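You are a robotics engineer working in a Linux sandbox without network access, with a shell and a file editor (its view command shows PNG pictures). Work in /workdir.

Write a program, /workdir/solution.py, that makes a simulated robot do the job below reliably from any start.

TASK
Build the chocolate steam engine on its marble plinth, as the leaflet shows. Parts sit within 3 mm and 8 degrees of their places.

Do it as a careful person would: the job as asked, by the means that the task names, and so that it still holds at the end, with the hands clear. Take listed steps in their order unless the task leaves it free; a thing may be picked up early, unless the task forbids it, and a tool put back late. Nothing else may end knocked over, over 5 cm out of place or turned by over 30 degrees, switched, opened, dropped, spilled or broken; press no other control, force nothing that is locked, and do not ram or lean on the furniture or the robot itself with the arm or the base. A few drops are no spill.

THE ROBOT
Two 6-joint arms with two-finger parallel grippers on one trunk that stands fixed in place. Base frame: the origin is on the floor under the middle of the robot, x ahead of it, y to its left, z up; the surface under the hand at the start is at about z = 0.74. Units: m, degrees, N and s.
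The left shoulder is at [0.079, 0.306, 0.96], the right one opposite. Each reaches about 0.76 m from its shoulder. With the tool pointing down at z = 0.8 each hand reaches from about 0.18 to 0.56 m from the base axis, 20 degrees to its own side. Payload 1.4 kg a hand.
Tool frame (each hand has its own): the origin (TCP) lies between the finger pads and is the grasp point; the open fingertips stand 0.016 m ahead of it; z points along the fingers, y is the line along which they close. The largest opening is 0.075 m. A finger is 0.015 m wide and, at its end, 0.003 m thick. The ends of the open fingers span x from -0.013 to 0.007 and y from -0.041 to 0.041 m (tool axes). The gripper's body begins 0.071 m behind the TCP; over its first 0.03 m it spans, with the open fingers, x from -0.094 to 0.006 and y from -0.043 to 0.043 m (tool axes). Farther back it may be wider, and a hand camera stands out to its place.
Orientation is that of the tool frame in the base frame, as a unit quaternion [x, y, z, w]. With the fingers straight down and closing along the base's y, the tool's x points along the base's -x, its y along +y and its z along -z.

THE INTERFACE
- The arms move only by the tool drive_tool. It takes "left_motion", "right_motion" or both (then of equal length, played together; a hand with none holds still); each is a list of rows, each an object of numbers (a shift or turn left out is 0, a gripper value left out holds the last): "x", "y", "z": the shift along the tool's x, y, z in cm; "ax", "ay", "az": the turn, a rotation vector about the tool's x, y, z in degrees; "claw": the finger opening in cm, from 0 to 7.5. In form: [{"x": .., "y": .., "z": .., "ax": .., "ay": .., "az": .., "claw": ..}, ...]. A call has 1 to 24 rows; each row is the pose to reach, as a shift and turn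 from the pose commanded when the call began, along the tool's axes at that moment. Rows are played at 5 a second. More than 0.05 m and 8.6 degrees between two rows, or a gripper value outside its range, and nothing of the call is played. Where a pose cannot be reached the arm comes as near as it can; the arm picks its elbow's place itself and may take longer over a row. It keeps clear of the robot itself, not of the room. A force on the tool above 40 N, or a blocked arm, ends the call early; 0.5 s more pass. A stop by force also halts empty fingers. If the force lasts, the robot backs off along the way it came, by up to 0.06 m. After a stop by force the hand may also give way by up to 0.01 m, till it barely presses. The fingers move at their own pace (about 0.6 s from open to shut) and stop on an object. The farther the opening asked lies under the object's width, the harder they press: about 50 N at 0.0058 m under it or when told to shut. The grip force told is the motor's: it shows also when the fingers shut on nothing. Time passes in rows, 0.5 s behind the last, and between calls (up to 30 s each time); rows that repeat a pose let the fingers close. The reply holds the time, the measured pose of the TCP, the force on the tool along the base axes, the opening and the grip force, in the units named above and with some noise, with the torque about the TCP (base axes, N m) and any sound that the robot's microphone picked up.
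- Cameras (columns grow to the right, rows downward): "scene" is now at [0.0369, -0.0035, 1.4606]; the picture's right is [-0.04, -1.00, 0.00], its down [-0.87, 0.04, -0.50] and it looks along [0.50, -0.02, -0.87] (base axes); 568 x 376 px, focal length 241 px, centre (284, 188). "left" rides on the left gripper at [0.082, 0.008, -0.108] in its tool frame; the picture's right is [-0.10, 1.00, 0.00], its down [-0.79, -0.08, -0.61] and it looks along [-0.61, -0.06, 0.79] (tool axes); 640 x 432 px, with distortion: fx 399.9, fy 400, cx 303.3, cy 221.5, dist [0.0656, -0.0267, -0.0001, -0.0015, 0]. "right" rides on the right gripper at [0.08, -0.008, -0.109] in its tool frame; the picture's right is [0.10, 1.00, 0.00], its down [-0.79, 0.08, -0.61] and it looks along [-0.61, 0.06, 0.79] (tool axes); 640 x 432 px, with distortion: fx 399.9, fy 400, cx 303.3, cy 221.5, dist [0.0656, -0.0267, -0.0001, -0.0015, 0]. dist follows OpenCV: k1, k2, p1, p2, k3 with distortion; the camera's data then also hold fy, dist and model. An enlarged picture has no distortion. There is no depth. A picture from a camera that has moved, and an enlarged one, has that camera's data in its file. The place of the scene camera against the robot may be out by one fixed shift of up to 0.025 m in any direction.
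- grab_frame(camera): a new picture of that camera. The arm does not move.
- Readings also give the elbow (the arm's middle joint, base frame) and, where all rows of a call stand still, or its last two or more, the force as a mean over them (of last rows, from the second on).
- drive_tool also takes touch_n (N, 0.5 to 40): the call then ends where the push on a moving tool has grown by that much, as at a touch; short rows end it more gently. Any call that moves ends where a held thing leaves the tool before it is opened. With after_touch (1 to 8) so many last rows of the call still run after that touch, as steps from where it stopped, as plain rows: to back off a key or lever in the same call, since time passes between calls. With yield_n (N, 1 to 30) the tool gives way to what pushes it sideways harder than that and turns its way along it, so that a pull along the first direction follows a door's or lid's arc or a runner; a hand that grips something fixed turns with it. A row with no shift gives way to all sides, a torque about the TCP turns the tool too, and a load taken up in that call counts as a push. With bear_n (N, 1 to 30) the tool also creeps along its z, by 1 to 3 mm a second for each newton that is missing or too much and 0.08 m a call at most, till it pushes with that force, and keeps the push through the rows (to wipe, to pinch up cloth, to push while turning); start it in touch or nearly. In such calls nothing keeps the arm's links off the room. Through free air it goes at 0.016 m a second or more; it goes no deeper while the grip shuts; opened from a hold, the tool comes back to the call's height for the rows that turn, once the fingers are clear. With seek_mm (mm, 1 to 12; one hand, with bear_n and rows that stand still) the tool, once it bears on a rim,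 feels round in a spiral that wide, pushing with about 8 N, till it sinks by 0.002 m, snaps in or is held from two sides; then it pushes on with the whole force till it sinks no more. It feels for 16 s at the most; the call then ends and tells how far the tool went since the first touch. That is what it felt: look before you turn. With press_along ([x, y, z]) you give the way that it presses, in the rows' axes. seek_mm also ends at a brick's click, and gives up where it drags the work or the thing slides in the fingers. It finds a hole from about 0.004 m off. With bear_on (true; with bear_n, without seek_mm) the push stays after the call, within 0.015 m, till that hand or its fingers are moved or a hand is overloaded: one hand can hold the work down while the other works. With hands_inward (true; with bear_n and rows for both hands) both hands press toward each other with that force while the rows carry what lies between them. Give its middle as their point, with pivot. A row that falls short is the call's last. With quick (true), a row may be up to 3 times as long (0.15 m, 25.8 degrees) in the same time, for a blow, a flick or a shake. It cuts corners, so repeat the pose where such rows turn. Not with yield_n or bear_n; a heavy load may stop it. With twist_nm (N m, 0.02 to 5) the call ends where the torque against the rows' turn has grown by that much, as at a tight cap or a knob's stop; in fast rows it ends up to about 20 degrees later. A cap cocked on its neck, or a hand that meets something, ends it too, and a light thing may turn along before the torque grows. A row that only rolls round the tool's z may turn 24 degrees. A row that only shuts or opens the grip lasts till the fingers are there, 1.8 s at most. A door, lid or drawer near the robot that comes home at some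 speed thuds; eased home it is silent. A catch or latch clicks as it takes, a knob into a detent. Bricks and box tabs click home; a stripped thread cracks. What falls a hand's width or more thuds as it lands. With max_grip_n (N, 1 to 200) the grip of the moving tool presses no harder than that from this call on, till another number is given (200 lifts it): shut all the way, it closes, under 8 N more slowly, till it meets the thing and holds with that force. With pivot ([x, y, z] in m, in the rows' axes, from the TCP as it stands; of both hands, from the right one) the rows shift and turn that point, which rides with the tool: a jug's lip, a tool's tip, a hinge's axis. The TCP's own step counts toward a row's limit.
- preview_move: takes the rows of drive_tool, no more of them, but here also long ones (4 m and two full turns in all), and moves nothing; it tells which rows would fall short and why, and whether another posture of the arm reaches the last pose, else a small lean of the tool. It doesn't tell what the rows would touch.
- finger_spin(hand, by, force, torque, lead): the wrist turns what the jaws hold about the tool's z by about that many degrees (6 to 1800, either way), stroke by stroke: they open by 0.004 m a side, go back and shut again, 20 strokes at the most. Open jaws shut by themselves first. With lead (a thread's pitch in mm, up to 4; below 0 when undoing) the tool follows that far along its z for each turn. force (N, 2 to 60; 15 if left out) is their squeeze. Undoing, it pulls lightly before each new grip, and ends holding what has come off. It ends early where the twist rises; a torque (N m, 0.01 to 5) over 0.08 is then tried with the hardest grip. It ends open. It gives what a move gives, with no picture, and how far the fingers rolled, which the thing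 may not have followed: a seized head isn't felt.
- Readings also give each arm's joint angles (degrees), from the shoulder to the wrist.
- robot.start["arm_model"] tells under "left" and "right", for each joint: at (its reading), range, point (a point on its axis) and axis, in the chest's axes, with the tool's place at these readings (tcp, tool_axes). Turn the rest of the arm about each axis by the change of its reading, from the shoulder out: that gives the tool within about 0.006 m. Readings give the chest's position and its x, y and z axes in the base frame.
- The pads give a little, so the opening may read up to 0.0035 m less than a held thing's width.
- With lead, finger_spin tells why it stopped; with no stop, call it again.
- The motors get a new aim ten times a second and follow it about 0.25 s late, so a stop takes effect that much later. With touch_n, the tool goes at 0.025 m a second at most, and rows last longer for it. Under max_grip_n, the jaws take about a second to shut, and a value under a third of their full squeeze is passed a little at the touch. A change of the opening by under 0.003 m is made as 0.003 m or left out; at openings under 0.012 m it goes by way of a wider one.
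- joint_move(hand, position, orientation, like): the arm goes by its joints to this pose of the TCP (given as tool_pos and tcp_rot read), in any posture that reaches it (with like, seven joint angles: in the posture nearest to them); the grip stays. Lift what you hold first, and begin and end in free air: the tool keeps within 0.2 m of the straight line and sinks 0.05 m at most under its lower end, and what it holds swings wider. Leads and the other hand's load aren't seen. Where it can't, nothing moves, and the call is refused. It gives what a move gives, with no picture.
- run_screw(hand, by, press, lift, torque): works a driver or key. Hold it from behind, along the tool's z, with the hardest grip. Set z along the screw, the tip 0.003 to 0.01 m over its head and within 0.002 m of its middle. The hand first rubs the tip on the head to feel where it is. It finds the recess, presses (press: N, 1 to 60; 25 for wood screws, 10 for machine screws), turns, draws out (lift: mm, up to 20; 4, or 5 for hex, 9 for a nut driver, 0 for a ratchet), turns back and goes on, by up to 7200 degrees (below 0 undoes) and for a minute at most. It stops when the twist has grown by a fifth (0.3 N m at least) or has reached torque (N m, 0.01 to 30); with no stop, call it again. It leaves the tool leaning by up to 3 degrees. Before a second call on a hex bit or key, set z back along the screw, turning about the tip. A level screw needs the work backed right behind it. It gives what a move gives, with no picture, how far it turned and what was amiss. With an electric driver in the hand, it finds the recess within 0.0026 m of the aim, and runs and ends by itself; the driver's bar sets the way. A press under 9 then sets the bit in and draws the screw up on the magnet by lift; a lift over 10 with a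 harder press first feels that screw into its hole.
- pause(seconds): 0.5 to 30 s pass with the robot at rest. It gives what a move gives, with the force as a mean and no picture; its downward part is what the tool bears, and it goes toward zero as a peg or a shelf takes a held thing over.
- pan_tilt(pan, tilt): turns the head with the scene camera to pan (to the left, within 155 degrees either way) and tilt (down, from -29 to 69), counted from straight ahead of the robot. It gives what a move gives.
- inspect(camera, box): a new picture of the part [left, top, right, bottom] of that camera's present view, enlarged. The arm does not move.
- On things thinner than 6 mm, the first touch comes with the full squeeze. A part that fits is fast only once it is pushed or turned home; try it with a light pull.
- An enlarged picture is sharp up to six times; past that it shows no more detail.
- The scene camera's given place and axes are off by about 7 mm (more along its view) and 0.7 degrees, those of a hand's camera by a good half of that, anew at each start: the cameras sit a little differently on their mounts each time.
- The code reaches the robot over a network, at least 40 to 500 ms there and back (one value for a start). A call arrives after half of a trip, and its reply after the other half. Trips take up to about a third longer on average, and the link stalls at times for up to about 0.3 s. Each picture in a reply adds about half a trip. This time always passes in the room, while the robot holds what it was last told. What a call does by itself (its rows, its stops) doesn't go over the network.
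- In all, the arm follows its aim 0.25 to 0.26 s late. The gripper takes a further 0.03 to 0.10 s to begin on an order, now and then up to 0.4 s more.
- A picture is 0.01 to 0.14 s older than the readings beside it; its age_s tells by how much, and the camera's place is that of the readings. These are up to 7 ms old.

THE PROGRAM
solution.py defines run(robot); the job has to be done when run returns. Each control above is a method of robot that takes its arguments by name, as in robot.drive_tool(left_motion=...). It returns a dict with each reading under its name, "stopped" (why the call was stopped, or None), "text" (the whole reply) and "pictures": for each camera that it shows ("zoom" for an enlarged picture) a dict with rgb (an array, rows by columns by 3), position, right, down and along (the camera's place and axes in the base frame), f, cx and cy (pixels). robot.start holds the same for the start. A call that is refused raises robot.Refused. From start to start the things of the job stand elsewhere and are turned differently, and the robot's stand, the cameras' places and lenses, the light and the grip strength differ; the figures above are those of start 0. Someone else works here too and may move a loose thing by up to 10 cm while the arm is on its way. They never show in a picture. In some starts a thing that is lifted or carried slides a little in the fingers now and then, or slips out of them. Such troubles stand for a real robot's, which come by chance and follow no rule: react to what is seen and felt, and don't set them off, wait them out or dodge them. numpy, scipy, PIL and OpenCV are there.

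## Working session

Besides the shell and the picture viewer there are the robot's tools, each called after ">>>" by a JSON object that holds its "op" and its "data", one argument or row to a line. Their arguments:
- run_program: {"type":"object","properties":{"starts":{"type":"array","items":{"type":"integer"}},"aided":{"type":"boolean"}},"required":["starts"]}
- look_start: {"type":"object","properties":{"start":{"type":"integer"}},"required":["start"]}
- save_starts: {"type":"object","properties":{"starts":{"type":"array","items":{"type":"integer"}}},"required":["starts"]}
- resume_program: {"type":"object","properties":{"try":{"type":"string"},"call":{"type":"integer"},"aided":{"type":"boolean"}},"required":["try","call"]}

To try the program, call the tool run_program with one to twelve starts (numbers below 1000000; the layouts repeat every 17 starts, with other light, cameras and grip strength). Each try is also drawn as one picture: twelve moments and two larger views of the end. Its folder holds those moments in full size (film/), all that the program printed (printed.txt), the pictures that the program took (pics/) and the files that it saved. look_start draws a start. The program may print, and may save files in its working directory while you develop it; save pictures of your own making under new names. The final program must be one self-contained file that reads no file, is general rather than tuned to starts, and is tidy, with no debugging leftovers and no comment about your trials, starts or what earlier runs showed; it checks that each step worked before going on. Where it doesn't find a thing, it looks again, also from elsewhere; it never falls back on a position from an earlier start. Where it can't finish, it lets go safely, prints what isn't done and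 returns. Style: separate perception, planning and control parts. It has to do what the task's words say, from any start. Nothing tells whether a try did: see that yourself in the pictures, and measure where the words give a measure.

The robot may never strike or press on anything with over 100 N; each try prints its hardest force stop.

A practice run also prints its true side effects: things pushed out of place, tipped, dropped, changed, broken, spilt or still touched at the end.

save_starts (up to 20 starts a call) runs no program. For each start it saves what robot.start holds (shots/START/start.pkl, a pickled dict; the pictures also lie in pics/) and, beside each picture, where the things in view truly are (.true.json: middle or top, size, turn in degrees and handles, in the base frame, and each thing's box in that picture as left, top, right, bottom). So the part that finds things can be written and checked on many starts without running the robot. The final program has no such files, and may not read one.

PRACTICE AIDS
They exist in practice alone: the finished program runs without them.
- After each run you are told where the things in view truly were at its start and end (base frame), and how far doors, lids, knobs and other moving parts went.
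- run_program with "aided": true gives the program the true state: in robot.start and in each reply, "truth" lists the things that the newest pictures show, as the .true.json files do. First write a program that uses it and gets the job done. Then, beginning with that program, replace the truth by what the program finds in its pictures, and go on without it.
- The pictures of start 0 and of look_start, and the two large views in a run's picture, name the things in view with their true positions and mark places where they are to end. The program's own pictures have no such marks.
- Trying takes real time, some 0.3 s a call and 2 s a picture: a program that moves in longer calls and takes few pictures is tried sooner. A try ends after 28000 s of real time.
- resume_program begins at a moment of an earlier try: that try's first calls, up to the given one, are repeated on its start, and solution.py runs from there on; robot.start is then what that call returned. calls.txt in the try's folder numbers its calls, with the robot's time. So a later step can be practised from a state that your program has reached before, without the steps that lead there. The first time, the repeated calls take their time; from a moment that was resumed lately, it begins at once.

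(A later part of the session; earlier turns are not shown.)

```bash
cd /workdir && cat src/80_task.py | head -420
```

```text
# ======================================================================================
# The job: watching
# ======================================================================================

class Watcher:
    """Keeps the scene, and the arms' models, true to what the cameras see."""

    def __init__(self, scene, head, arms):
        self.scene, self.head, self.arms = scene, head, arms
        self.doubts = {}

    def look(self, arm, focus, doubtful=None):
        """Locate the arm, and what it holds, from a picture; gives the view and, if it holds good, the fit."""
        view = arm.view(focus)
        fit = locate_camera(view, self.scene.things, doubtful)
        good = fit and fit.overall_support(fit.edges)[0] > 0.5
        if good:
            arm.model.learn(view.camera, fit.spread(view.camera))
        if fit:
            fit.undo([t for t in fit.edges if fit.support(t)[0] < 0.5 or t.kind is PLINTH] if good else fit.slots)
        self.scene.reseat()
        if arm.held:
            locate_held(view, arm.held, arm.model.mount, self.scene.things)
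        if good:
            self._watch_seats(view, fit)
        return view, fit if good else None

    def _watch_seats(self, view, fit):
        """Count for each seated part how many pictures in a row have failed to show it where they should."""
        for thing in [t for t in fit.edges if t.seat and not self.scene.is_covered(t)]:
            share, count = fit.support(thing)
            if count > 2 * FEW_EDGES:
                amiss = share < 0.5 and seems_absent(view, thing, self.scene.without(thing), share)
                self.doubts[thing] = self.doubts.get(thing, 0) + 1 if amiss else 0

    def suspect(self):
        """A seated part that the latest pictures have cast doubt on, if there is one."""
        return next((t for t in self.scene.things if t.seat and self.doubts.get(t, 0) > 1), None)

    def look_at_engine(self, arm, focus):
        """Look, and make sure that the engine stands where it did; gives the view and the number of its edges."""
        view, fit = self.look(arm, focus)
        fit = fit or Fit(view, self.scene.things, self.scene.engine(), [], reaches=[1.2 * MM])
        share, count = fit.overall_support(self.scene.engine())
        if share < 0.35 and count > 2 * FEW_EDGES:
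            raise SceneChanged("the engine is not where it was")
        return view, count

    def look_past(self, arm, focus):
        """Look at the engine; if the part in the hand hides it, also with that part held to either side."""
        if self.look_at_engine(arm, focus)[1] < 4 * FEW_EDGES:
            start, tools = arm.q, moved(arm.tool, np.outer(BOTH, 45 * MM * self.scene.first(PLINTH).pose[:3, 1]))
            goals, room = arm.model.joints(tools)
            clear = clearance(tools, arm.balls(arm.gap), self.scene.obstacles, 12 * MM) > 10 * MM
            for goal in goals[(room > 0) & clear]:
                arm.travel(goal)
                self.look_at_engine(arm, focus)
            arm.travel(start)

    def visit(self, arm, target, distance, count, margin, blockers=()):
        """Bring the hand camera to that many places in turn from which it sees the target."""
        for goal in viewpoints(arm.model, self.scene.obstacles, target, distance, count, margin, blockers):
            arm.travel(goal, margin=margin - 12 * MM)
            yield

    def look_round(self, arm, thing):
        """Views of a part whose pose is in doubt: from where the hand is, and then from other sides."""
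        yield self.look(arm, thing.centre, thing)[0]
        for _ in self.visit(arm, thing.centre, 0.23, 3, 45 * MM, self.scene.without(thing)):
            yield self.look(arm, thing.centre, thing)[0]

    @staticmethod
    def _rival_poses(view, earlier, thing, others):
        """The ways in which a part may lie, as things with their merits, by this view and the earlier ones."""
        near, aloft = [view.project(thing.centre)], is_aloft(thing)
        finder = Finder(view, thing.kind, others, aloft=aloft)
        merits = finder.candidates(near, rival=thing, most=10) or finder.candidates()
        if earlier and all(borne_out(view, guess, others) < 0.5 for guess in merits):
            merits |= Finder(view, thing.kind, others, aloft=aloft, propped=True).candidates(near, most=10)
        for guess in merits:
            if sum(way_up_is_right(each, guess, others) for each in earlier + [view]) < 0:
                guess.pose = guess.pose @ OVERTURNED
            merits[guess] *= np.prod([borne_out(old, guess, others) for old in earlier])
        return merits

    def identify(self, arm, thing):
        """Look at a loose part with an open mind, till it is plain how it lies; it may also have been moved."""
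        others, earlier, seen = self.scene.without(thing), [], False
        for view in self.look_round(arm, thing):
            merits = self._rival_poses(view, earlier, thing, others)
            earlier.append(view)
            if merits:
                best, seen = max(merits, key=merits.get), True
                thing.pose = thing.kind.nearest_twin(best.pose, thing.pose)
                thing.spread = resting_spread(thing, 2 * MM, 3 * DEG, tilt=2 * DEG)
                plain = all(alike(guess, best) or merit < 0.8 * merits[best] for guess, merit in merits.items())
                way_up_seen = any(way_up_is_right(each, best, others) for each in earlier)
                if plain and way_up_seen and borne_out(view, best, others) > 0.55:
                    return
            elif not seen and len(earlier) > 1:
                break
        if not seen:
            self.scene.things.remove(thing)
            raise SceneChanged(f"the {thing.kind.name} is not where it was")

    def examine(self, arm, thing):
        """Go and look at a loose part from nearby."""
        next(self.visit(arm, thing.centre, 0.23, 1, 45 * MM, self.scene.without(thing)), None)
        self.identify(arm, thing)

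    def sits(self, arm, thing, seat):
        """Count a part as seated unless the pictures show otherwise; then it is loose again, or missing."""
        sureness, seen, self.doubts[thing] = 0.0, False, 0
        for view in self.look_round(arm, thing):
            verdict, T = judge_seating(view, self.scene, thing, seat)
            sureness += verdict
            if T is not None:
                thing.pose, seen = T, True
            if abs(sureness) >= 1:
                break
        if sureness >= 0:
            thing.seat, thing.spread = seat, SEATED_SPREAD
            self.scene.reseat()
        else:
            thing.seat, thing.spread = None, level_spread(thing.pose, 2 * MM, 2 * MM, 3 * DEG, 3 * DEG)
            if not seen:
                self.scene.things.remove(thing)
        return sureness >= 0

    def check_seat(self, arm, thing, seat):
        if not self.sits(arm, thing, seat):
            raise Trouble(f"the {thing.kind.name} doesn't sit in its place")

    def inspect_engine(self, arm):
        """Look the engine over from three sides for missing parts, and closely at any that doesn't show seated."""
        target, parts = self.scene.first(PLINTH).centre + 50 * MM * Z, self.scene.engine()[1:]
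        sureness = {thing: 0.0 for thing in parts if not self.scene.is_covered(thing)}
        for _ in self.visit(arm, target, 0.28, 3, 50 * MM):
            view, _ = self.look_at_engine(arm, target)
            self.scene.search(view, PARTS, aloft=True)
            for thing in sureness:
                sureness[thing] += judge_seating(view, self.scene, thing, thing.seat)[0]
        for thing in [t for t in sureness if sureness[t] < 1]:
            self.check_seat(arm, thing, thing.seat)

    def follow(self, arm, thing):
        """Refine where a part is that should not have moved; tells whether it is still there."""
        view, fit = self.look(arm, thing.centre)
        share, count = fit.support(thing) if fit and thing in fit.edges else (0, FEW_EDGES)
        if share < 0.5 and count >= FEW_EDGES:
            believed = thing.pose
            share, count = locate_body(view, thing, self.scene.things, [believed], 6 * MM)
            if share < 0.45 or count < FEW_EDGES:
                thing.pose = believed
        return share >= 0.45 or count < FEW_EDGES

    def survey(self):
        """Bring the scene up to date with the scene camera; the arms have to be parked."""
        view = self.head.view()
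        if self.scene.first(PLINTH):
            distance = self.scene.relocate_engine(view)
            for arm in self.arms:
                arm.model.shake(min(distance / 2, 4 * MM))
            self.scene.forget_unseen(view)
        else:
            self.scene.things = []
            self.scene.search(view, FIXTURES, doubt=15 * MM)
            if not self.scene.first(PLINTH):
                self.head.look_elsewhere()
                raise Trouble("the plinth is nowhere to be seen")
            self.scene.level(view)
            self.scene.fence(view)
        self.scene.search(view, FIXTURES + self.not_in_hand())

    def not_in_hand(self):
        return without_each(PARTS, [arm.held.kind for arm in self.arms if arm.held])

    def measure_hand(self, arm):
        """Find how the camera sits on the hand; tells whether it could."""
        if arm.gap < WIDEST - 2 * MM:
            arm.open(WIDEST)
        mount = measure_mount(arm.view(bare=True), arm.gap)
        if mount is not None:
            arm.model.mount, arm.model.mount_measured = mount, True
        return arm.model.mount_measured

    def calibrate(self, arm):
        """Learn the arm's errors by looking at the plinth from several sides."""
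        target = self.scene.first(PLINTH).centre
        for _ in self.visit(arm, target, 0.28, 3, 70 * MM):
            if not arm.model.mount_measured:
                self.measure_hand(arm)
            self.look_at_engine(arm, target)

    def sweep(self, arm, kind):
        """Search that arm's half of the table for a part with the hand camera."""
        for x, y in itertools.product((0.35, 0.65), ARM_BASE[arm.side][1] + np.array([-0.2, 0, 0.2])):
            target = np.array([x, y, TABLE_Z])
            for _ in self.visit(arm, target, 0.3, 1, 70 * MM):
                view = self.look(arm, target)[0]
                for propped in (False, True):
                    self.scene.search(view, [k for k in self.not_in_hand() if k is kind], propped=propped)
            if self.scene.loose(kind):
                return


# ======================================================================================
# The job: building
# ======================================================================================

PRESS_N, MOST_ASIDE = 2.5, 2.3 * MM
SETBACKS = Trouble, ValueError, LookupError  # the latter two come from fits and plans that have nothing to go on
MOST_TROUBLES, MOST_DETOURS = 24, 8
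NUDGES = np.array([(0, 0), (0, 0), (1.8, 0), (-1.8, 0), (0, 1.5), (0, -1.5)]) * MM


class Builder:
    """Builds the engine, part by part, checking each step and starting over on a part where one fails."""

    def __init__(self, robot):
        rig, self.scene = Rig(robot), Scene()
        self.arms = {side: Arm(rig, self.scene, side) for side in SIDES}
        self.watcher = Watcher(self.scene, Head(rig), list(self.arms.values()))
        self.active, self.origin = None, None
        self.models = [arm.model for arm in self.arms.values()]
        self.uncalibrated, self.sited, self.inspected = list(self.arms.values()), False, True
        self.failures, self.detours, self.straightened, self.passed_over = [], 0, [], []

    def use(self, side):
        """Park whichever arm is not that one."""
        for arm in self.arms.values():
            if arm.side != side and np.abs(arm.q - parked(arm.side)).max() > 10 * DEG:
                arm.travel(parked(arm.side), margin=30 * MM)
        self.active = self.arms.get(side)
        return self.active

    def planner(self, thing):
        seats = [seat for seat in self.scene.open_seats() if seat.kind is thing.kind]
        return TransferPlanner(self.scene, self.models, thing, seats, self.failures, self.active and self.active.side,
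                               self.detours)

    @contextlib.contextmanager
    def attempt(self, arm, tool):
        """If what is done with the tool at that pose fails, later plans are to shun it."""
        try:
            yield
        except Trouble:
            self.failures.append((arm.side, tool))
            raise

    def count_detour(self, kind):
        self.detours += 1
        if self.detours > MOST_DETOURS:
            raise Trouble(f"the {kind.name} doesn't get any nearer to its place")

    # ---- sliding things

    def reach_for(self, thing, transfer):
        """Bring the open fingers round the plinth or a part that sits on it; gives the arm."""
        arm = self.use(transfer.side)
        arm.travel(arm.model.joints(drawn_back(transfer.taking(thing), HOVER))[0], transfer.grasp.opening)
        for distance in (0.6 * HOVER, 0.25 * HOVER, 0):
            self.watcher.look_at_engine(arm, transfer.taking(thing)[:3, 3])
            goal = drawn_back(transfer.taking(thing), distance)
            arm.line(goal, 6 * MM, touch_n=GUARD_N)
            arm.settle(goal, 1.2 * MM, 2 * MM)
        return arm

    def slide_plinth(self, transfer):
        """Take the bare plinth by a pillar and slide it; everything is then measured anew."""
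        plinth = self.scene.first(PLINTH)
        arm = self.reach_for(plinth, transfer)
        try:
            arm.close(PLINTH.grip_n)
            if abs(arm.gap - transfer.grasp.width) < 4 * MM:
                arm.haul(blend(plinth.pose, transfer.goal, OVERSHOOT) @ inv(plinth.pose) @ arm.tool)
        finally:
            plinth.pose = levelled(arm.tool @ inv(transfer.grasp.tool), TABLE_Z)
            arm.open(transfer.grasp.opening)
        arm.line(drawn_back(arm.tool, HOVER))
        self.use(None)
        self.scene.things.remove(plinth)
        self.uncalibrated = list(self.arms.values())
        for model in self.models:
            model.shake(3 * MM)
        self.watcher.survey()

    def crooked_part(self):
        """A seated part that the play in the engine has left too far aside, if there is one."""
        seated = [t for t in map(self.scene.occupant, SEATS) if t and t not in self.passed_over]
        return next((t for t in seated if self.scene.aside(t) > MOST_ASIDE and self.straightened.count(t) < 2), None)

    def straighten(self, thing):
        """If a second look bears it out and there is room, take hold of such a part and shift it to its true place."""
        self.passed_over.append(thing)
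        arm = self.use(nearer_side(thing.centre))
        for _ in self.watcher.visit(arm, thing.centre, 0.23, 1, 45 * MM, self.scene.without(thing)):
            self.watcher.look_at_engine(arm, thing.centre)
        if self.scene.aside(thing) < 0.9 * MOST_ASIDE:
            return
        transfer = self.planner(thing).plan_slide([moved(thing.pose, -self.scene.drift(thing))], [0])
        if transfer and transfer.cost < 15:
            self.straightened.append(self.passed_over.pop())
            arm = self.reach_for(thing, transfer)
            self.close_on(arm, thing, transfer)
            try:
                grip = transfer.grip(thing, arm.tool)
                thing.pose = arm.tool @ grip
                arm.settle(moved(arm.tool, -self.scene.drift(thing)), 0.7 * MM, 3 * MM, grip[:3, 3], 3 * DEG, 2)
                thing.pose = arm.tool @ grip
            finally:
                arm.open(transfer.grasp.opening)
            arm.line(drawn_back(arm.tool, HOVER))
            self.watcher.check_seat(arm, thing, thing.seat)

    def drag(self, arm, thing, tool, pull):
        """Bear on a part with the shut fingertips, and draw it along."""
        planned = thing.centre
        arm.travel(arm.model.joints(moved(tool, LIFT * Z))[0], 0)
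        for height in (10 * MM, 0):
            if not self.watcher.follow(arm, thing):
                raise SceneChanged(f"the {thing.kind.name} has moved")
            arm.line(moved(tool, thing.centre - planned + height * Z), 6 * MM, free=height > 0, touch_n=GUARD_N)
        arm.bear(-PRESS_N)
        arm.line(moved(arm.tool, pull), 4 * MM, free=False)
        arm.rest()
        thing.pose = moved(thing.pose, pull)
        arm.line(moved(arm.tool, LIFT * Z))
        arm.open(WIDEST)
        self.watcher.examine(arm, thing)
        self.count_detour(thing.kind)

    # ---- taking a part

    def choose(self):
        """A loose part of the present step, and the first carry of its way to its seat, or None if it has none."""
        kinds = list(dict.fromkeys(seat.kind for seat in self.scene.open_seats()))
        here = self.active.tool[:3, 3] if self.active else np.zeros(3)
        parts = sorted((t for t in self.scene.loose() if t.kind in kinds),
                       key=lambda t: (kinds.index(t.kind), np.linalg.norm(t.centre - here)))
        for thing in parts:
            if transfer := self.planner(thing).plan():
                return thing, transfer
        if parts:
            return parts[self.detours % len(parts)], None
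        for kind, side in itertools.product(kinds, SIDES):
            self.watcher.sweep(self.use(side), kind)
            if self.scene.loose(kind):
                return self.choose()
        raise Trouble(f"the {kinds[0].name} is nowhere to be seen")

    def hover_over(self, thing, transfer):
        """Bring a hand over the part, planning anew till what it sees bears the plan out; gives that plan."""
        for attempt in range(5):
            arm, tool = self.use(transfer.side), transfer.taking(thing)
            arm.travel(arm.model.joints(drawn_back(tool, HOVER))[0], transfer.grasp.opening)
            if attempt == 0 or not self.watcher.follow(arm, thing):
                self.watcher.identify(arm, thing)
            distance, angle = pose_gap(arm.tool, drawn_back(transfer.taking(thing), HOVER))
            if pose_gap(tool, transfer.taking(thing))[1] > 20 * DEG or not self.planner(thing).allows(transfer):
                transfer = self.planner(thing).plan()
                if transfer is None:
                    break
            elif distance < 12 * MM and angle < 10 * DEG:
                return transfer
        raise Trouble(f"there is no way to take the {thing.kind.name} to its place")

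    def close_on(self, arm, thing, transfer):
        """Shut the fingers on the part, the more exactly placed the less they overlap it."""
        tool, leeway = transfer.taking(thing), (1.5 if transfer.grasp.risk < 0.5 else 1) * MM
        arm.settle(tool, leeway, leeway, turn=3 * DEG, tries=4)
        arm.close(thing.kind.grip_n)
        if not -4.5 * MM < arm.gap - transfer.grasp.width < 2.5 * MM:
            arm.open(transfer.grasp.opening)
            raise Trouble(f"the fingers have not closed squarely on the {thing.kind.name}")

    def take(self, thing, transfer):
        """Pick a loose part up."""
        transfer = self.hover_over(thing, transfer)
        arm = self.active
        with self.attempt(arm, transfer.taking(thing)):
            for distance, leeway in ((0.6 * HOVER, 2 * MM), (0, 1 * MM)):
                goal = drawn_back(transfer.taking(thing), distance)
                arm.line(goal, touch_n=GUARD_N)
                arm.settle(goal, leeway, leeway)
                if not self.watcher.follow(arm, thing):
                    raise SceneChanged(f"the {thing.kind.name} has moved")
            self.close_on(arm, thing, transfer)
        self.scene.things.remove(thing)
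        self.origin, grip = thing.pose, transfer.grip(thing, arm.tool)
        arm.hold(Held(grip, thing.shape, kind=thing.kind, anchor=grip))
        arm.line(moved(arm.tool, LIFT * Z))
        self.watcher.look(arm, apply(arm.tool, arm.held.centre))

    def fetch(self):
        """Pick the next part up or, if a close look shows that it lies too far out for that, drag it nearer."""
        thing, transfer = self.choose()
        if transfer is None or is_precarious(thing, transfer):
            arm = self.use(nearer_side(thing.centre))
            self.watcher.examine(arm, thing)
            planner = self.planner(thing)
            transfer = planner.plan()
            near = [seat for seat in planner.seats if pose_gap(thing.pose, self.scene.seat_pose(seat))[0] < 8 * MM]
            if transfer is None and near and self.watcher.sits(arm, thing, near[0]):
                return
            if transfer is None or (is_precarious(thing, transfer) and self.detours < 3):
                if stroke := dragging_stroke(arm.model, thing, self.scene.without(thing)):
                    return self.drag(arm, thing, *stroke)
            if transfer is None:
                raise Trouble(f"the {thing.kind.name} is out of reach")
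        self.take(thing, transfer)

    # ---- leaving a part

    def bring_over(self, arm, goal):
        tool = goal @ inv(arm.held.pose)
        arm.travel(clear_above(arm.model, tool, arm.balls(arm.gap), self.scene.things))
```

```bash
cd /workdir && sed -n 420,600p src/80_task.py; cat src/62_paths.py src/64_sliding.py
```

```text
    def aim(self, arm, goal, height):
        """Hold the part that far over its goal (a function, as it is refined), as nearly as the camera can tell."""
        for _ in range(4):
            tool = moved(goal(), height * Z) @ inv(arm.held.pose)
            if pose_gap(arm.tool, tool)[0] > 4 * MM:
                arm.line(tool, 6 * MM, touch_n=GUARD_N)
                if arm.miss(tool)[0][2] < -9 * MM:
                    raise Trouble(f"something is in the way of the {arm.held.kind.name}")
            arm.settle(tool, 0.7 * MM, 1.5 * MM, arm.held.pose[:3, 3])
            self.watcher.look_at_engine(arm, goal()[:3, 3])
            offset, angle = arm.held.kind.misfit(arm.tool @ arm.held.pose, goal())
            if np.linalg.norm(offset[:2]) < 1.1 * MM and angle < 1.5 * DEG:
                return

    def come_down(self, arm, goal, height):
        """If the part's way down to that far over its goal is narrow, go it slowly and where it is widest."""
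        tool = goal() @ inv(arm.held.pose)
        aside, narrow = way_down(tool, arm.balls(arm.gap), self.scene.without(self.scene.first(PLINTH)), height)
        if narrow > height + 7 * MM:
            self.aim(arm, lambda: moved(goal(), aside), min(narrow, (arm.tool - tool)[2, 3]))
            if not arm.creep(moved(goal(), aside + height * Z) @ inv(arm.held.pose), arm.held.pose[:3, 3]):
                raise Trouble(f"something is in the way of the {arm.held.kind.name}")

    def sink(self, arm, goal, height):
        """Let the part down to that far over its goal, pressing gently if it sticks; tells whether it got there."""
        tool, foot = moved(goal, height * Z) @ inv(arm.held.pose), arm.held.pose[:3, 3]
        arm.line(tool, 3 * MM, free=False, touch_n=GUARD_N)
        if arm.miss(tool, foot)[0][2] < -2 * MM:
            arm.press(PRESS_N)
        return arm.miss(tool, foot)[0][2] > -2.3 * MM

    def lower(self, arm, goal, entry):
        """Let the part down past its guides, which begin that far over its goal; tells whether they have caught it."""
        if entry < 7 * MM or self.sink(arm, goal(), entry - 4.5 * MM):
            self.sink(arm, goal(), -0.3 * MM)
        self.watcher.look_at_engine(arm, goal()[:3, 3])
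        offset, angle = arm.held.kind.misfit(arm.tool @ arm.held.pose, goal())
        across, up = 2.5 * MM if entry < 5 * MM else 4 * MM, np.clip(entry - 3 * MM, 2.5 * MM, 5 * MM)
        return np.linalg.norm(offset[:2]) < across and offset[2] < up and angle < 10 * DEG

    def release(self, arm, T):
        """Let go of the part, which is to come to rest at that pose, and draw the hand back; gives the part."""
        thing = Thing(T, arm.held.shape, level_spread(T, 1.5 * MM, 1.5 * MM, 3 * DEG, 3 * DEG), arm.held.kind)
        opening = parting_gap(arm.tool, arm.gap, self.scene.things)
        self.scene.things.append(thing)
        arm.open(opening)
        arm.line(drawn_back(arm.tool, HOVER))
        return thing

    def set_aside(self, arm, goal):
        """Put the part in the hand down on the table, from just over it if the fingers reach lower than it does."""
        self.bring_over(arm, goal)
        boards = [t for t in self.scene.things if t.kind is BOARD]
        room = clearance(goal @ inv(arm.held.pose), hand_balls(arm.gap + SPARE_TO_LEAVE), boards, 1.5 * MM)
        for height, stride in ((20 * MM, 6 * MM), (7 * MM, 6 * MM), (-room, 3 * MM)):
            self.watcher.look(arm, goal[:3, 3])
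            arm.line(moved(goal, height * Z) @ inv(arm.held.pose), stride, free=height > MOST_DROP, touch_n=GUARD_N)
        self.watcher.identify(arm, self.release(arm, goal))

    def fit(self, arm, seat, goal_now):
        """Put the part in the hand into its seat, at that pose or sliding down from it."""
        relative, nudge = inv(self.scene.seat_pose(seat)) @ goal_now, np.zeros(3)
        entry = max(seat.entry * MM - relative[2, 3], 0)

        def goal():
            return moved(self.scene.seat_pose(seat) @ relative, nudge)

        self.bring_over(arm, goal())
        self.watcher.look_past(arm, goal()[:3, 3])
        self.come_down(arm, goal, entry + 4 * MM)
        sight = unit((goal()[:3, 3] - (arm.tool @ arm.model.mount)[:3, 3]) * (1, 1, 0))
        for along, across in NUDGES:
            nudge = along * sight + across * np.cross(Z, sight)
            self.aim(arm, goal, entry + 4 * MM)
            if self.lower(arm, goal, entry):
                return self.watcher.check_seat(arm, self.release(arm, moved(goal(), -relative[2, 3] * Z - nudge)), seat)
            height = (arm.tool @ arm.held.pose)[2, 3] - goal()[2, 3]
            arm.line(moved(arm.tool, max(entry + 4 * MM - height, 3 * MM) * Z), 5 * MM)
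        self.failures.append((arm.side, goal() @ inv(arm.held.pose)))
        raise Trouble(f"the {seat.kind.name} doesn't go into its place")

    def carry(self, arm):
        """Take the part in the hand to its seat or, for another grasp, to a free place on the table."""
        grasp = Grasp(inv(arm.held.pose), arm.gap + 1 * MM, 0.0)
        transfer = self.planner(arm.held).plan((arm.side, grasp))
        if transfer is None:
            self.failures += 2 * [(arm.side, self.origin @ grasp.tool)]
            self.set_aside(arm, self.origin)
            raise Trouble("the grasp was of no use")
        if transfer.seat:
            with self.attempt(arm, transfer.goal @ grasp.tool):
                self.fit(arm, transfer.seat, transfer.goal)
            self.detours, self.passed_over = 0, []
        else:
            kind = arm.held.kind
            self.set_aside(arm, transfer.goal)
            self.count_detour(kind)

    # ---- the whole job

    def near_engine(self):
        """Whether the working hand is close enough to the parts on the engine to have upset one."""
        seated = [t for t in self.scene.things if t.seat]
        return bool(self.active) and any(np.linalg.norm(t.centre - self.active.tool[:3, 3]) < 0.1 for t in seated)

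    def advance(self):
        """Do the next thing that the job needs."""
        holding = self.active and self.active.held
        if self.uncalibrated:
            self.watcher.calibrate(self.use(self.uncalibrated[0].side))
            self.uncalibrated.pop(0)
        elif not self.sited:
            self.sited = True
            if transfer := better_site(self.scene, self.models):
                self.slide_plinth(transfer)
        elif not holding and (thing := self.watcher.suspect()):
            self.watcher.check_seat(self.use(nearer_side(thing.centre)), thing, thing.seat)
        elif not self.inspected and not holding:
            self.watcher.inspect_engine(self.use(nearer_side(self.scene.first(PLINTH).centre)))
            self.inspected = True
        elif not holding and (thing := self.crooked_part()):
            self.straighten(thing)
            self.inspected = bool(self.scene.open_seats())
        elif holding:
            self.carry(self.active)
            self.inspected = self.inspected and bool(self.scene.open_seats())
        else:
            self.fetch()

    def recover(self, trouble):
        """Get the hand clear after some trouble, and look the table over."""
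        arm = self.active
        if arm and arm.tool[2, 3] < TABLE_Z + 0.2:
            arm.bias_doubt = 0.7
            arm.line(moved(arm.tool, 25 * MM * Z) if arm.held else drawn_back(arm.tool, 35 * MM))
        if isinstance(trouble, SceneChanged) or not (arm and arm.held):
            self.use(None)
            self.watcher.survey()
            self.active = arm
            self.inspected = self.inspected and not self.scene.missing(self.watcher.not_in_hand())

    def leave_off(self):
        """Set down what is still in a hand, and get both arms clear."""
        for _ in range(3):
            try:
                if self.active and self.active.held:
                    self.set_aside(self.active, self.origin)
                return self.use(None)
            except SETBACKS as trouble:
                print(f"Trouble: {trouble}.")

    def build(self):
        for arm in self.arms.values():
            with contextlib.suppress(*SETBACKS):
                self.watcher.measure_hand(arm)
        pending, troubles = SceneChanged(), 0
        while (self.scene.open_seats() or not self.inspected or self.crooked_part()) and troubles < MOST_TROUBLES:
            try:
                if pending:
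                    self.recover(pending)
                    pending = None
                self.advance()
            except SETBACKS as trouble:
                print(f"Trouble: {trouble}.")
                pending, troubles = trouble, troubles + 1
                self.inspected = self.inspected and not self.near_engine()
        self.leave_off()
        lacking = [seat.kind.name for seat in SEATS if not self.scene.occupant(seat)]
        print(f"Not in place: {', '.join(lacking)}." if lacking else "The engine is built.")


def run(robot):
    Builder(robot).build()


# ======================================================================================
# Planning: free ways for an arm, and places to look from
# ======================================================================================

def parked(side):
    """Joint angles at which the hand is high over its shoulder, out of the other's way and the scene camera's."""
    return np.array([38 if side == "left" else -38, -30, 90, 80, 0, 0]) * DEG


def joint_line(vias, step=1.5 * DEG):
    parts = [np.linspace(a, b, int(np.abs(b - a).max() / step) + 2)[1:] for a, b in zip(vias, vias[1:])]
    return np.vstack([vias[0]] + parts)


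def free_way(model, start, goal, balls, obstacles, margin):
    """Joint readings from start to goal, as low as keeps the balls on the tool that margin clear; None if none does.

    Near both ends the way may be as close to things as the ends themselves are.
    """
    ends = model.tool(np.array([start, goal]))
    at_ends = np.minimum(clearance(ends, balls, obstacles, margin), margin) - 1 * MM
    radial = unit((ends[:, :3, 3] - ARM_BASE[model.side]) * (1, 1, 0))
    best, best_slack = None, -margin / 2
    for level, inward in itertools.product(TABLE_Z + np.array([0, 90, 130, 170, 220, 280]) * MM, (0, 0.06, 0.14)):
        raised = moved(ends, np.maximum(level - ends[:, 2, 3:], 0) * Z - inward * radial)
        vias = within_limits(model.joints(raised, 1)[0], 3 * DEG) if level > TABLE_Z or inward else []
        way = joint_line([start, *vias, goal])
        tools = model.tool(way)
        from_ends = np.linalg.norm(tools[:, None, :3, 3] - ends[:, :3, 3], axis=-1)
        needed = np.minimum((at_ends + 0.2 * from_ends).min(1), margin)
        slack = (clearance(tools, balls, obstacles, margin) - needed).min()
        if slack >= 0:
            return way
        if slack > best_slack:
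            best, best_slack = way, slack
    return best


def clear_above(model, tool, balls, obstacles):
    """Joint readings that put the tool just high enough over that pose to be well clear, or as high as it reaches."""
    raised = moved(tool, (LIFT + np.arange(5)[:, None] * 12 * MM) * Z)
    q, room = model.joints(raised)
    reached = max(np.cumprod(room > 3 * DEG).sum(), 1)
    return q[clearance(raised[:reached], balls, obstacles, 14 * MM).argmax()]


def way_down(tool, balls, obstacles, lowest, margin=7 * MM):
    """The sideways offset that leaves most room to come down to that far over a tool pose.

    Also gives the height below which the way straight down is narrow.
    """
    heights = np.arange(lowest, LIFT + 50 * MM, 3 * MM)
    offsets = np.vstack([0 * X] + [reach * MM * turns_about(Z, 8)[:, :3, 0] for reach in (2, 4, 6)])
    lacking = margin - clearance(moved(tool, offsets[:, None] + heights[:, None] * Z), balls, obstacles, margin)
    best = (np.sum(lacking ** 2, 1) + 0.3 * np.sum(offsets ** 2, 1)).argmin()
    return offsets[best], max(heights[lacking[0] > 0.5 * MM], default=0) + 3 * MM


def parting_gap(tool, gap, obstacles):
    """The opening at which to leave a part that is held at that gap: as wide as the fingers have room for."""
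    sweep = drawn_back(tool, np.linspace(0, HOVER, 6)[:, None])
    spares = SPARE_TO_LEAVE + np.array([1, 3, 5, 7, 10, 13]) * MM
    rooms = [clearance(sweep, hand_balls(gap + spare), obstacles, 10 * MM).min() for spare in spares]
    return gap + spares[np.argmax(np.minimum(rooms, spares / 2 - 1 * MM))]


def hand_turns(heading, tilt, roll):
    """Orientations of a tool that leans by tilt from pointing down, toward that heading, and is rolled about itself."""
    return rot(heading * Z) @ rot((np.pi / 2 - tilt) * Y) @ rot(roll * X) @ TOOL_AT_ZERO


def viewpoints(model, obstacles, target, distance, count, margin, blockers=()):
    """Joint readings at which the hand camera has the target above the fingers and not behind the blockers.

    They are as unlike each other, and the readings of the last look, as may be.
    """
    outward = np.arctan2(*(target - ARM_BASE[model.side])[1::-1])
    angles = np.meshgrid(np.arange(-45, 46, 15), np.arange(-15, 61, 15), np.arange(-105, 106, 15))
    swing, tilt, roll = np.reshape(angles, (3, -1, 1)) * DEG
    R = hand_turns(outward + swing, tilt, roll)
    tools = pose(R, target - R @ apply(model.mount, distance * unit([0, -0.25, 1])))
    q, room = model.joints(tools, 1)
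    sights = unit((tools @ model.mount)[:, :3, 3] - target)
    fine = np.flatnonzero((room > 10 * DEG) & (np.abs(q[:, 4]) < 50 * DEG) & (sights[:, 2] > 0.35))
    if len(fine):
        fine = fine[clearance(tools[fine], hand_balls(WIDEST)[::3], obstacles, margin) >= margin - 1e-9]
    if not len(fine):
        return viewpoints(model, obstacles, target, distance + 0.04, count, margin, blockers) if distance < 0.35 else []
    q, sights = q[fine], sights[fine]
    lines = shift(target + np.linspace(15 * MM, 120 * MM, 12)[:, None, None] * sights)
    worth = 2 * sights[:, 2] - 3 * (clearance(lines, np.zeros((1, 4)), blockers, 4 * MM, False).min(0) < 3 * MM)
    last_sight = unit((model.tool(model.last_q) @ model.mount)[:3, 3] - target)
    traits, chosen = np.hstack([q, 3 * sights]), [np.r_[model.last_q, 3 * last_sight]]
    for _ in range(count):
        novelty = np.linalg.norm(traits[:, None] - chosen, axis=-1).min(1)
        chosen.append(traits[np.argmax(np.minimum(novelty, 2.5) + worth - 0.1 * np.abs(q[:, 4:]).sum(1))])
    return [trait[:6] for trait in chosen[1:]]


# ======================================================================================
# Planning: sliding things to where the arms can work on them
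# ======================================================================================

STROKE, FINGERTIP = 45 * MM, np.array([2, 0, 15]) * MM
SITE_SHIFT, SITE_TURN, OVERSHOOT = 33 * MM, 21 * DEG, 1.3
EASY_SEATING, HOPELESS_SEATING = 4.0, 25.0


def stays_clear(thing, goals, others):
    """For each goal, whether the thing can slide there without meeting the others."""
    ways = np.array([blend(thing.pose, goal, np.linspace(0, 1, 7)) for goal in goals])
    room = clearance(moved(ways, 4 * MM * Z), part_balls(thing.shape), others, 3 * MM, False)
    return room.min(1) > room[:, 0] - 0.5 * MM


def is_precarious(thing, transfer):
    """Whether a low part lies so far out that taking it in this way might well push it out of reach."""
    return transfer.taking_cost > 7 and stakes(thing.pose) > 3 and thing.corners[:, 2].max() < TABLE_Z + 42 * MM


def dragging_stroke(model, thing, others):
    """The tool pose at which the shut fingertips bear on a far part, and the shift that draws it in; or None."""
    outward = unit((thing.centre - ARM_BASE[model.side]) * (1, 1, 0))
    pulls = -STROKE * rot(np.array([0, 20, -20, 40, -40, 60, -60])[:, None] * DEG * Z) @ outward
    pull = pulls[stays_clear(thing, moved(thing.pose, pulls), others).argmax()]
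    beyond, tilt, roll = np.reshape(np.meshgrid(np.linspace(-0.8, 0.4, 13), np.arange(30, 81, 5) * DEG,
                                                np.arange(-90, 91, 30) * DEG), (3, -1, 1))
    spots = thing.centre + beyond * ((thing.corners - thing.centre) @ outward).max() * outward
    tools = pose(hand_turns(np.arctan2(outward[1], outward[0]), tilt, roll), spots) @ shift(-FINGERTIP)
    lifts, balls = np.arange(thing.shape.radius, -10 * MM, -1 * MM)[:, None] * Z, hand_balls(0)
    touches = clearance(moved(tools, lifts[:, None]), balls[balls[:, 2] > 0], [thing], 1 * MM, False) < 0
    tools = moved(tools, lifts[touches.argmax(0)])
    sweep = moved(tools, np.array([0 * Z, 15 * MM * Z, pull / 2, pull])[:, None])
    room = model.joints(sweep, 1)[1].min(0)
    clear = clearance(sweep, balls, others, 10 * MM).min(0)
    tips_only = touches.any(0) & (clearance(tools, balls, [thing], 1 * MM, False) > -1.5 * MM)
    fine = tips_only & (room > 1 * DEG) & (clear > 1 * MM)
    worth = 3 * beyond[:, 0] - tilt[:, 0] + clear / (10 * MM) + np.minimum(room / (8 * DEG), 1)
    return (tools[np.where(fine, worth, -np.inf).argmax()], pull) if fine.any() else None


def awkwardness(scene, models, T, seats):
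    """For each of these seats, how much harder than is easy it would be to fill with the plinth at that pose."""
    site, costs = Scene(), []
    site.things = [t.at(T) if t.kind is PLINTH else t for t in scene.things if t.kind in FIXTURES]
    for seat in SEATS:
        part = Thing(site.seat_pose(seat), seat.kind.shape, None, seat.kind, seat)
        if seat in seats:
            costs.append(TransferPlanner(site, models, part, [seat]).seating_cost(HOPELESS_SEATING))
        site.things.append(part)
    return np.maximum(np.array(costs) - EASY_SEATING, 0)


def better_site(scene, models):
    """A slide of the bare plinth, by a little, that makes the engine much easier to build; None if there is none."""
    plinth = scene.first(PLINTH)
    present = awkwardness(scene, models, plinth.pose, SEATS)
    if present.sum() < 8:
        return None
    shifts = np.vstack([0 * X, SITE_SHIFT * turns_about(Z, 8)[2:7, :3, 0]])
    turns = pose(rot(np.array([0, -SITE_TURN, SITE_TURN])[:, None] * Z))
    poses = moved(plinth.pose @ turns, shifts[:, None]).reshape(-1, 4, 4)[1:]
    farther = [blend(plinth.pose, T, 1.1) for T in poses]
    poses = poses[stays_clear(plinth, farther, scene.without(plinth) + scene.bounds)]
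    worst = [SEATS[k] for k in np.argsort(-present)[:4]]
    poses = sorted(poses, key=lambda T: awkwardness(scene, models, T, worst).sum())[:4]
    fees = [awkwardness(scene, models, T, SEATS).sum() for T in poses]
    transfer = TransferPlanner(scene, models, plinth, []).plan_slide(poses, fees) if poses else None
    return transfer if transfer and transfer.cost < present.sum() - 3 else None
```

```bash
cd /workdir && cat src/56_scene.py
```

```text
# ======================================================================================
# Perception: keeping track of the things and of the arms' true poses
# ======================================================================================

NEAR_REACHES = 4 * MM, 2 * MM, 1.2 * MM
PLACE_MM, PLACE_DEG = 2.6, 7
SEATED_SPREAD = spread_of((0.5 * MM, 0.5 * MM, 0.3 * MM), (0.3 * DEG, 0.3 * DEG, 0.7 * DEG))
SEATED_TURN = np.array([0.5, 0.5, 2.5]) * DEG


def levelled(T, z):
    return pose(turn_between(T[:3, 2], Z) @ T[:3, :3], [T[0, 3], T[1, 3], z])


def without_each(items, others):
    """The items, less one for each of the others."""
    items = list(items)
    for other in others:
        if other in items:
            items.remove(other)
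    return items


class Scene:
    """The things known to lie on the table or to sit on the engine, and the bounds of the room that the arms have."""

    def __init__(self):
        self.things, self.bounds = [], [TRUNK]

    @property
    def obstacles(self):
        return self.things + self.bounds

    def first(self, kind):
        return next((t for t in self.things if t.kind is kind), None)

    def loose(self, kind=None):
        return [t for t in self.things if t.kind in PARTS and t.seat is None and kind in (None, t.kind)]

    def occupant(self, seat):
        return next((t for t in self.things if t.seat is seat), None)

    def engine(self):
        return [self.first(PLINTH)] + [t for t in self.things if t.seat]

    def without(self, thing):
        return [t for t in self.things if t is not thing]

    def missing(self, kinds):
        return without_each(kinds, [thing.kind for thing in self.things])

    def seat_pose(self, seat):
        return self.first(seat.carrier).pose @ shift(np.array(seat.place) * MM)

    def true_place(self, seat):
        """Where a seat would be if no part under it had used any of its play."""
        carrier = self.first(seat.carrier)
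        under = carrier.kind.nearest_twin(self.true_place(carrier.seat), carrier.pose) if carrier.seat else carrier.pose
        return under @ shift(np.array(seat.place) * MM)

    def drift(self, thing):
        """The level shift by which a seated part is aside from its true place."""
        return (thing.pose - self.true_place(thing.seat))[:3, 3] * (1, 1, 0)

    def aside(self, thing):
        """How far a seated part is aside from its place, on the plinth or on its own carrier, whichever is more."""
        return max(np.linalg.norm(self.drift(thing)), np.linalg.norm((thing.pose - self.seat_pose(thing.seat))[:2, 3]))

    def reseat(self):
        """Keep the seated parts level in their seats, and within the play that these leave them."""
        for thing in filter(None, map(self.occupant, SEATS)):
            place = thing.kind.nearest_twin(self.seat_pose(thing.seat), thing.pose)
            play = np.array([thing.seat.play, thing.seat.play, 0.3]) * MM
            turn = np.clip(rotvec(thing.pose[:3, :3] @ place[:3, :3].T), -SEATED_TURN, SEATED_TURN)
            offset = np.clip(thing.pose[:3, 3] - place[:3, 3], -play, play)
            thing.pose = pose(rot(turn) @ place[:3, :3], place[:3, 3] + offset)

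    def is_covered(self, thing):
        """Whether a part of a later step sits on this seated one."""
        return any(t.seat and (t.seat.carrier is thing.kind or (thing.kind, t.kind) == (WHEELSET, FOOTPLATE))
                   for t in self.things)

    def open_seats(self):
        """The empty seats of the first step that isn't done."""
        return next(filter(None, ([seat for seat in step if not self.occupant(seat)] for step in STEPS)), [])

    def add(self, thing):
        """Take a thing in. The plinth is what all else is measured from, so it has next to no spread."""
        across = (0.25 if thing.kind is PLINTH else 2) * MM
        thing.spread = resting_spread(thing, across, across / thing.shape.radius, tilt=2 * DEG)
        self.things.append(thing)

    def search(self, view, kinds, aloft=False, propped=False, doubt=0.0):
        """Add those of the missing things that the view shows."""
        for kind in self.missing(kinds):
            thing = Finder(view, kind, self.things, not aloft, aloft, propped).find(doubt=doubt)
            if thing:
                self.add(thing)

    def fence(self, view):
        """Put walls along both ends of the table, as anything may stand beyond them."""
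        across = view.at_height(8 * np.argwhere(table_outline(view, 8))[:, ::-1] + 4, TABLE_Z)[:, 1] / MM
        beyond = [mirrored(s, np.max(s * across, initial=550) + 30, 3000) for s in BOTH]
        self.bounds = [TRUNK] + [Body(np.eye(4), Shape([block((0, 1000), y, (0, 1600), GREY)])) for y in beyond]

    def relocate_engine(self, view):
        """Follow the plinth, and what sits on it, if it has been moved; tells how far that was."""
        engine, plinth = self.engine(), self.first(PLINTH)
        kind = Kind("engine", merged_shape(engine), ONCE, [-Z], [], enough_support=0.45)
        finder = Finder(view, kind, [t for t in self.things if t.kind is BOARD], True)
        found = finder.find(rival=Thing(plinth.pose, kind.shape, kind=kind))
        distance = np.linalg.norm(found.corners - apply(plinth.pose, kind.shape.corners), axis=1).max() if found else 0
        if distance < 2.5 * MM:
            return 0.0
        change = found.pose @ inv(plinth.pose)
        for thing in engine:
            thing.pose = change @ thing.pose
        return distance

    def forget_unseen(self, view):
        """Drop the things on the table that the view doesn't show where they are believed to be."""
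        for thing in [t for t in self.things if t not in self.engine() and not is_aloft(t)]:
            twin = thing.at(thing.pose, resting_spread(thing, 2 * MM, 3 * DEG))
            if locate_body(view, twin, self.without(thing), [twin.pose], 4 * MM)[0] < thing.kind.enough_support:
                self.things.remove(thing)

    def level(self, view):
        """Correct the camera's height and tilt till the fixtures, as it sees them, lie flat on the table."""
        self.things = [t for t in self.things if t.kind is not LEAFLET]
        guesses = [(t, t.pose) for t in self.things]
        for thing in self.things:
            thing.pose = levelled(thing.pose, TABLE_Z)
            thing.spread = resting_spread(thing, 50 * MM, 10 * DEG)
        Fit(view, self.things, self.things, [view.camera] + self.things, guesses)
        fixtures, self.things = self.things, []
        for thing in fixtures:
            self.add(thing)
        self.search(view, FIXTURES)


def locate_camera(view, things, doubtful=None):
    """Fit a hand camera, and within their spreads the things it shows, but for a doubtful one; gives the fit."""
    shown = [t for t in things if view.may_show(t)]
    marks = [t for t in shown if t.kind is not LEAFLET and t is not doubtful]
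    if not marks:
        return None
    centre = min((t.centre for t in marks), key=lambda c: np.linalg.norm(view.project(c) - view.middle))
    distance = max(view.local(centre)[2], 0.1)
    sd = np.sqrt(np.diag(view.camera.spread))
    window = 6 * MM + 3 * np.hypot(sd[:2], distance * sd[4:2:-1]).max()
    reaches = np.geomspace(np.clip(0.3 * window, 4 * MM, 10 * MM), 1.2 * MM, 4 if window > 25 * MM else 3)
    rated = []
    for change in (inv(colour_shift(view, marks, distance, window)), np.eye(4)):
        fit = Fit(view, shown, marks, [view.camera] + marks, [(view.camera, change @ view.camera.pose)], reaches)
        rated.append((fit.overall_support(marks)[0], fit))
        fit.undo(fit.slots)
        if rated[-1][0] > 0.82:
            break
    fit = max(rated, key=lambda entry: entry[0])[1]
    fit.redo()
    return fit


def locate_body(view, body, others, guesses, window=10 * MM):
    """Fit one body, from the best of these poses or, if there is a window, of places that far beside them.

    Gives the share of its edges that the picture confirms, and their number.
    """
    prior, shown = body.pose, [t for t in others if t is not body and view.may_show(t)] + [body]
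    results = []
    for guess, slide in itertools.product(guesses, (False, True) if window else (False,)):
        if slide:
            guess = colour_shift(view, [Body(guess, body.shape)], view.local(body.centre)[2], window) @ guess
        fit = Fit(view, shown, [body], [body], [(body, guess)], NEAR_REACHES[0 if window else 1:])
        share, count = fit.support(body)
        results.append((share - 0.03 * len(results) ** 0.5 - fit.strain() / 200, share, count, body.pose))
        body.pose = prior
        if results[-1][0] > 0.8 or (count < FEW_EDGES and len(results) == 1):
            break
    _, share, count, body.pose = max(results, key=lambda result: result[0])
    return share, count


def borne_out(view, thing, others):
    """How well another picture bears out a guess at a part's pose, as a factor of about 1 at best."""
    twin = thing.at(thing.pose, level_spread(thing.pose, 2 * MM, 1.5 * MM, 3 * DEG, 5 * DEG))
    fit = Fit(view, [t for t in others if view.may_show(t)] + [twin], [twin], [twin], reaches=NEAR_REACHES)
    return max(credit(fit, twin), 0.3) if fit.support(twin)[1] >= FEW_EDGES else 0.7


def seems_absent(view, thing, others, share):
    """Whether neither the colours nor the edges, of which that share was found, bear a thing out."""
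    return share + presence(view, thing, others) < 0.7


def judge_seating(view, scene, thing, seat):
    """How surely a picture shows a part in its seat (up to 1) or not there (below 0), and its pose if it shows that."""
    place, others = thing.kind.nearest_twin(scene.seat_pose(seat), thing.pose), scene.without(thing)
    home = thing.at(place, level_spread(place, 1.2 * MM, 0.3 * MM, 0.7 * DEG, 1.5 * DEG))
    share, count = locate_body(view, home, others, [place], 0)
    if count < FEW_EDGES:
        return 0.0, None
    if share < 0.85:
        astray = thing.at(place, level_spread(place, 3 * MM, 4 * MM, 6 * DEG, 6 * DEG))
        better = locate_body(view, astray, others, [moved(place, height * MM * Z) for height in (0, 4, 9)])[0]
        if better > max(share + 0.15, 0.6):
            home, share = astray, better
    if seems_absent(view, home, others, share):
        return -0.5, None
    if share < 0.55:
        return 0.0, None
    if way_up_is_right(view, home, others) < 0:
        return -0.5, home.pose @ OVERTURNED
    offset, angle = thing.kind.misfit(home.pose, place)
    aside = np.linalg.norm(offset[:2]) / max(PLACE_MM, seat.play + 1)
    if np.hypot(aside, max(offset[2], 0) / PLACE_MM) > MM or angle > PLACE_DEG * DEG:
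        return -0.5, home.pose
    return min((share - 0.5) / 0.35, count / (2 * FEW_EDGES), 1), home.pose


@dataclass(eq=False)
class Held(Thing):
    """A part in the hand, given in the tool frame; anchor is the pose in which it was last found to have settled."""
    anchor: np.ndarray = None
    measured: bool = False


def locate_held(view, held, mount, others):
    """Fit the part in the hand, which mostly stays as it was taken but may slide down or swing between the pads."""
    tool, to_part = view.camera.pose @ inv(mount), shift(-PAD) @ held.anchor
    swing = 2 * DEG if held.shape.spin_axis is not None else 5 * DEG
    steady = spread_of(0.5 * MM, 1 * DEG)
    loose = spread_of((0.9 * MM, 0.6 * MM, 0.9 * MM), (1.5 * DEG, swing, 1.5 * DEG))
    loose[:3, :3] += np.outer(*[2.5 * MM * tool[2, :3] * (1, 0, 1)] * 2)
    stays, slid = [held.at(tool @ held.anchor, spread_seen_from(to_part, spread)) for spread in (steady, loose)]
    view.riders, riders = view.riders[:-1], view.riders
    share, count = locate_body(view, stays, others, [stays.pose], 0)
    if count >= FEW_EDGES:
        if share > 0.55:
            held.pose = inv(tool) @ stays.pose
        if share < 0.85 or not held.measured or pose_gap(held.pose, held.anchor)[0] > 1.2 * MM:
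            swings = shift(PAD) @ pose(rot(np.array([0, -12, 12, -25, 25])[:, None] * DEG * Y)) @ shift(-PAD)
            better, count = locate_body(view, slid, others, tool @ swings @ held.anchor)
            for slip in (10 * MM, 20 * MM, 30 * MM):
                if max(share, better) < 0.6:
                    far = held.at(tool @ moved(held.anchor, -slip * unit(tool[2, :3] * (1, 0, 1))), 4 * slid.spread)
                    result = locate_body(view, far, others, tool @ swings @ inv(tool) @ far.pose)
                    if result[0] > 0.7 and result[1] >= 2 * FEW_EDGES:
                        (better, count), slid = result, far
            moves = not held.measured or pose_gap(tool @ held.anchor, slid.pose)[0] > 1.5 * MM
            if count >= FEW_EDGES and better > max(0.55, share + (-0.03 if moves else 0.1)):
                held.pose = held.anchor = inv(tool) @ slid.pose
                held.measured = True
    view.riders = riders


def measure_mount(view, gap):
    """The hand camera's pose in the tool frame, from where it sees the open fingers; None if it doesn't."""
    tips, roots = [Body(np.eye(4), shape) for shape in finger_shapes(gap)]
    camera = view.camera
    camera.spread = spread_of((3 * MM, 3 * MM, 5 * MM), 0.3 * DEG)
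    guess = inv(colour_shift(view, [tips], 0.13, 12 * MM)) @ camera.pose
    fit = Fit(view, [tips, roots], [tips], [camera], [(camera, guess)], np.geomspace(6 * MM, 1.2 * MM, 4))
    return camera.pose if fit.support(tips)[0] > 0.7 else None


class ArmModel:
    """Learns from the hand camera how the tool's true pose differs from the one the joint readings give.

    Its state: joint offsets, the joints' sag under load, shift and tilt of the arm's base, and a
    remainder at the tool that fades as the arm moves on.
    """
    OFFSETS, SAG, SHIFT, TILT, REST = np.split(np.arange(21), [6, 10, 13, 15])
    DOUBT = np.r_[[2 * DEG] * 6, np.array([3, 3, 8, 8]) * DEG, 15 * MM, 15 * MM, 3 * MM, [0.3 * DEG] * 2,
                  [1.5 * MM] * 3, [0.3 * DEG] * 3]

    def __init__(self, side):
        self.side, self.mount, self.mount_measured = side, nominal_mount(side), False
        self.state, self.covariance = np.zeros(21), np.diag(self.DOUBT ** 2)
        self.last_q = np.zeros(6)

    def _fading(self, q):
        return np.exp(-np.linalg.norm(q - self.last_q, axis=-1, keepdims=True) / 0.8)

    def _tool(self, q, state):
        points, T = arm_chain(self.side, q)
        across = np.stack([-np.sin(q[..., 0]), np.cos(q[..., 0]), 0 * q[..., 0]], -1)
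        axes = np.stack([across] * 3 + [unit(np.cross(points[..., 3, :] - points[..., 2, :], across))], -2)
        levers = np.sum(np.cross(T[..., None, :3, 3] - points, -Z) * axes, -1)
        bent = q + state[self.OFFSETS]
        bent[..., 1:5] += levers * state[self.SAG]
        base = ARM_BASE[self.side]
        moved = pose(rot([*state[self.TILT], 0]), base + state[self.SHIFT]) @ shift(-base)
        return moved @ forward(self.side, bent) @ step_pose(state[self.REST] * self._fading(q))

    def tool(self, q):
        """The true tool poses at these joint readings."""
        return self._tool(q, self.state)

    def joints(self, T, rounds=2):
        """The joint readings at which the tool truly has these poses, and the room left to their limits."""
        q, room = inverse(self.side, T)
        for _ in range(rounds):
            q, room = inverse(self.side, T @ inv(self.tool(q)) @ forward(self.side, q))
        return q, room

    def camera(self, q):
        """Take note that the arm has moved to q; gives its camera, with the spread of what is known of it."""
        keep = np.ones(21)
        keep[self.REST] = min(self._fading(q)[0], 0.98)
        self.state[self.REST] *= self._fading(q)
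        self.covariance = self.covariance * np.outer(keep, keep) + np.diag((1 - keep ** 2) * self.DOUBT ** 2)
        self.last_q = q
        expected = self.tool(q) @ self.mount
        nudged = np.array([self._tool(q, self.state + nudge) @ self.mount for nudge in 1e-4 * np.eye(21)])
        self.slopes = pose_step(inv(expected) @ nudged).T / 1e-4
        return Body(expected, None, self.slopes @ self.covariance @ self.slopes.T)

    def shake(self, doubt):
        """Allow for the scene having shifted against the arm by about that much."""
        self.covariance[self.SHIFT[:2], self.SHIFT[:2]] += doubt ** 2

    def nearest_joints(self, T, point):
        """Joint readings within the limits that put a point of the tool where T has it, turned as alike as can be."""
        def miss(q):
            tool = self.tool(q)
            return np.r_[(apply(tool, point) - apply(T, point)) / MM, pose_step(inv(T) @ tool)[3:] / (2 * DEG)]

        q = self.joints(T)[0]
        low, high = within_limits(np.array([[-np.pi], [np.pi]]), 1.5 * DEG)
        if (q > low).all() and (q < high).all():
            return q
        return least_squares(miss, within_limits(q, 2 * DEG), bounds=(low, high), x_scale=DEG, max_nfev=12).x

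    def learn(self, camera, spread):
        """Take in where a picture showed that camera to be."""
        gain = self.covariance @ self.slopes.T @ np.linalg.inv(camera.spread)
        self.covariance -= gain @ (camera.spread - spread) @ gain.T
        for _ in range(3):
            self.state += gain @ pose_step(inv(self.tool(self.last_q) @ self.mount) @ camera.pose)
```

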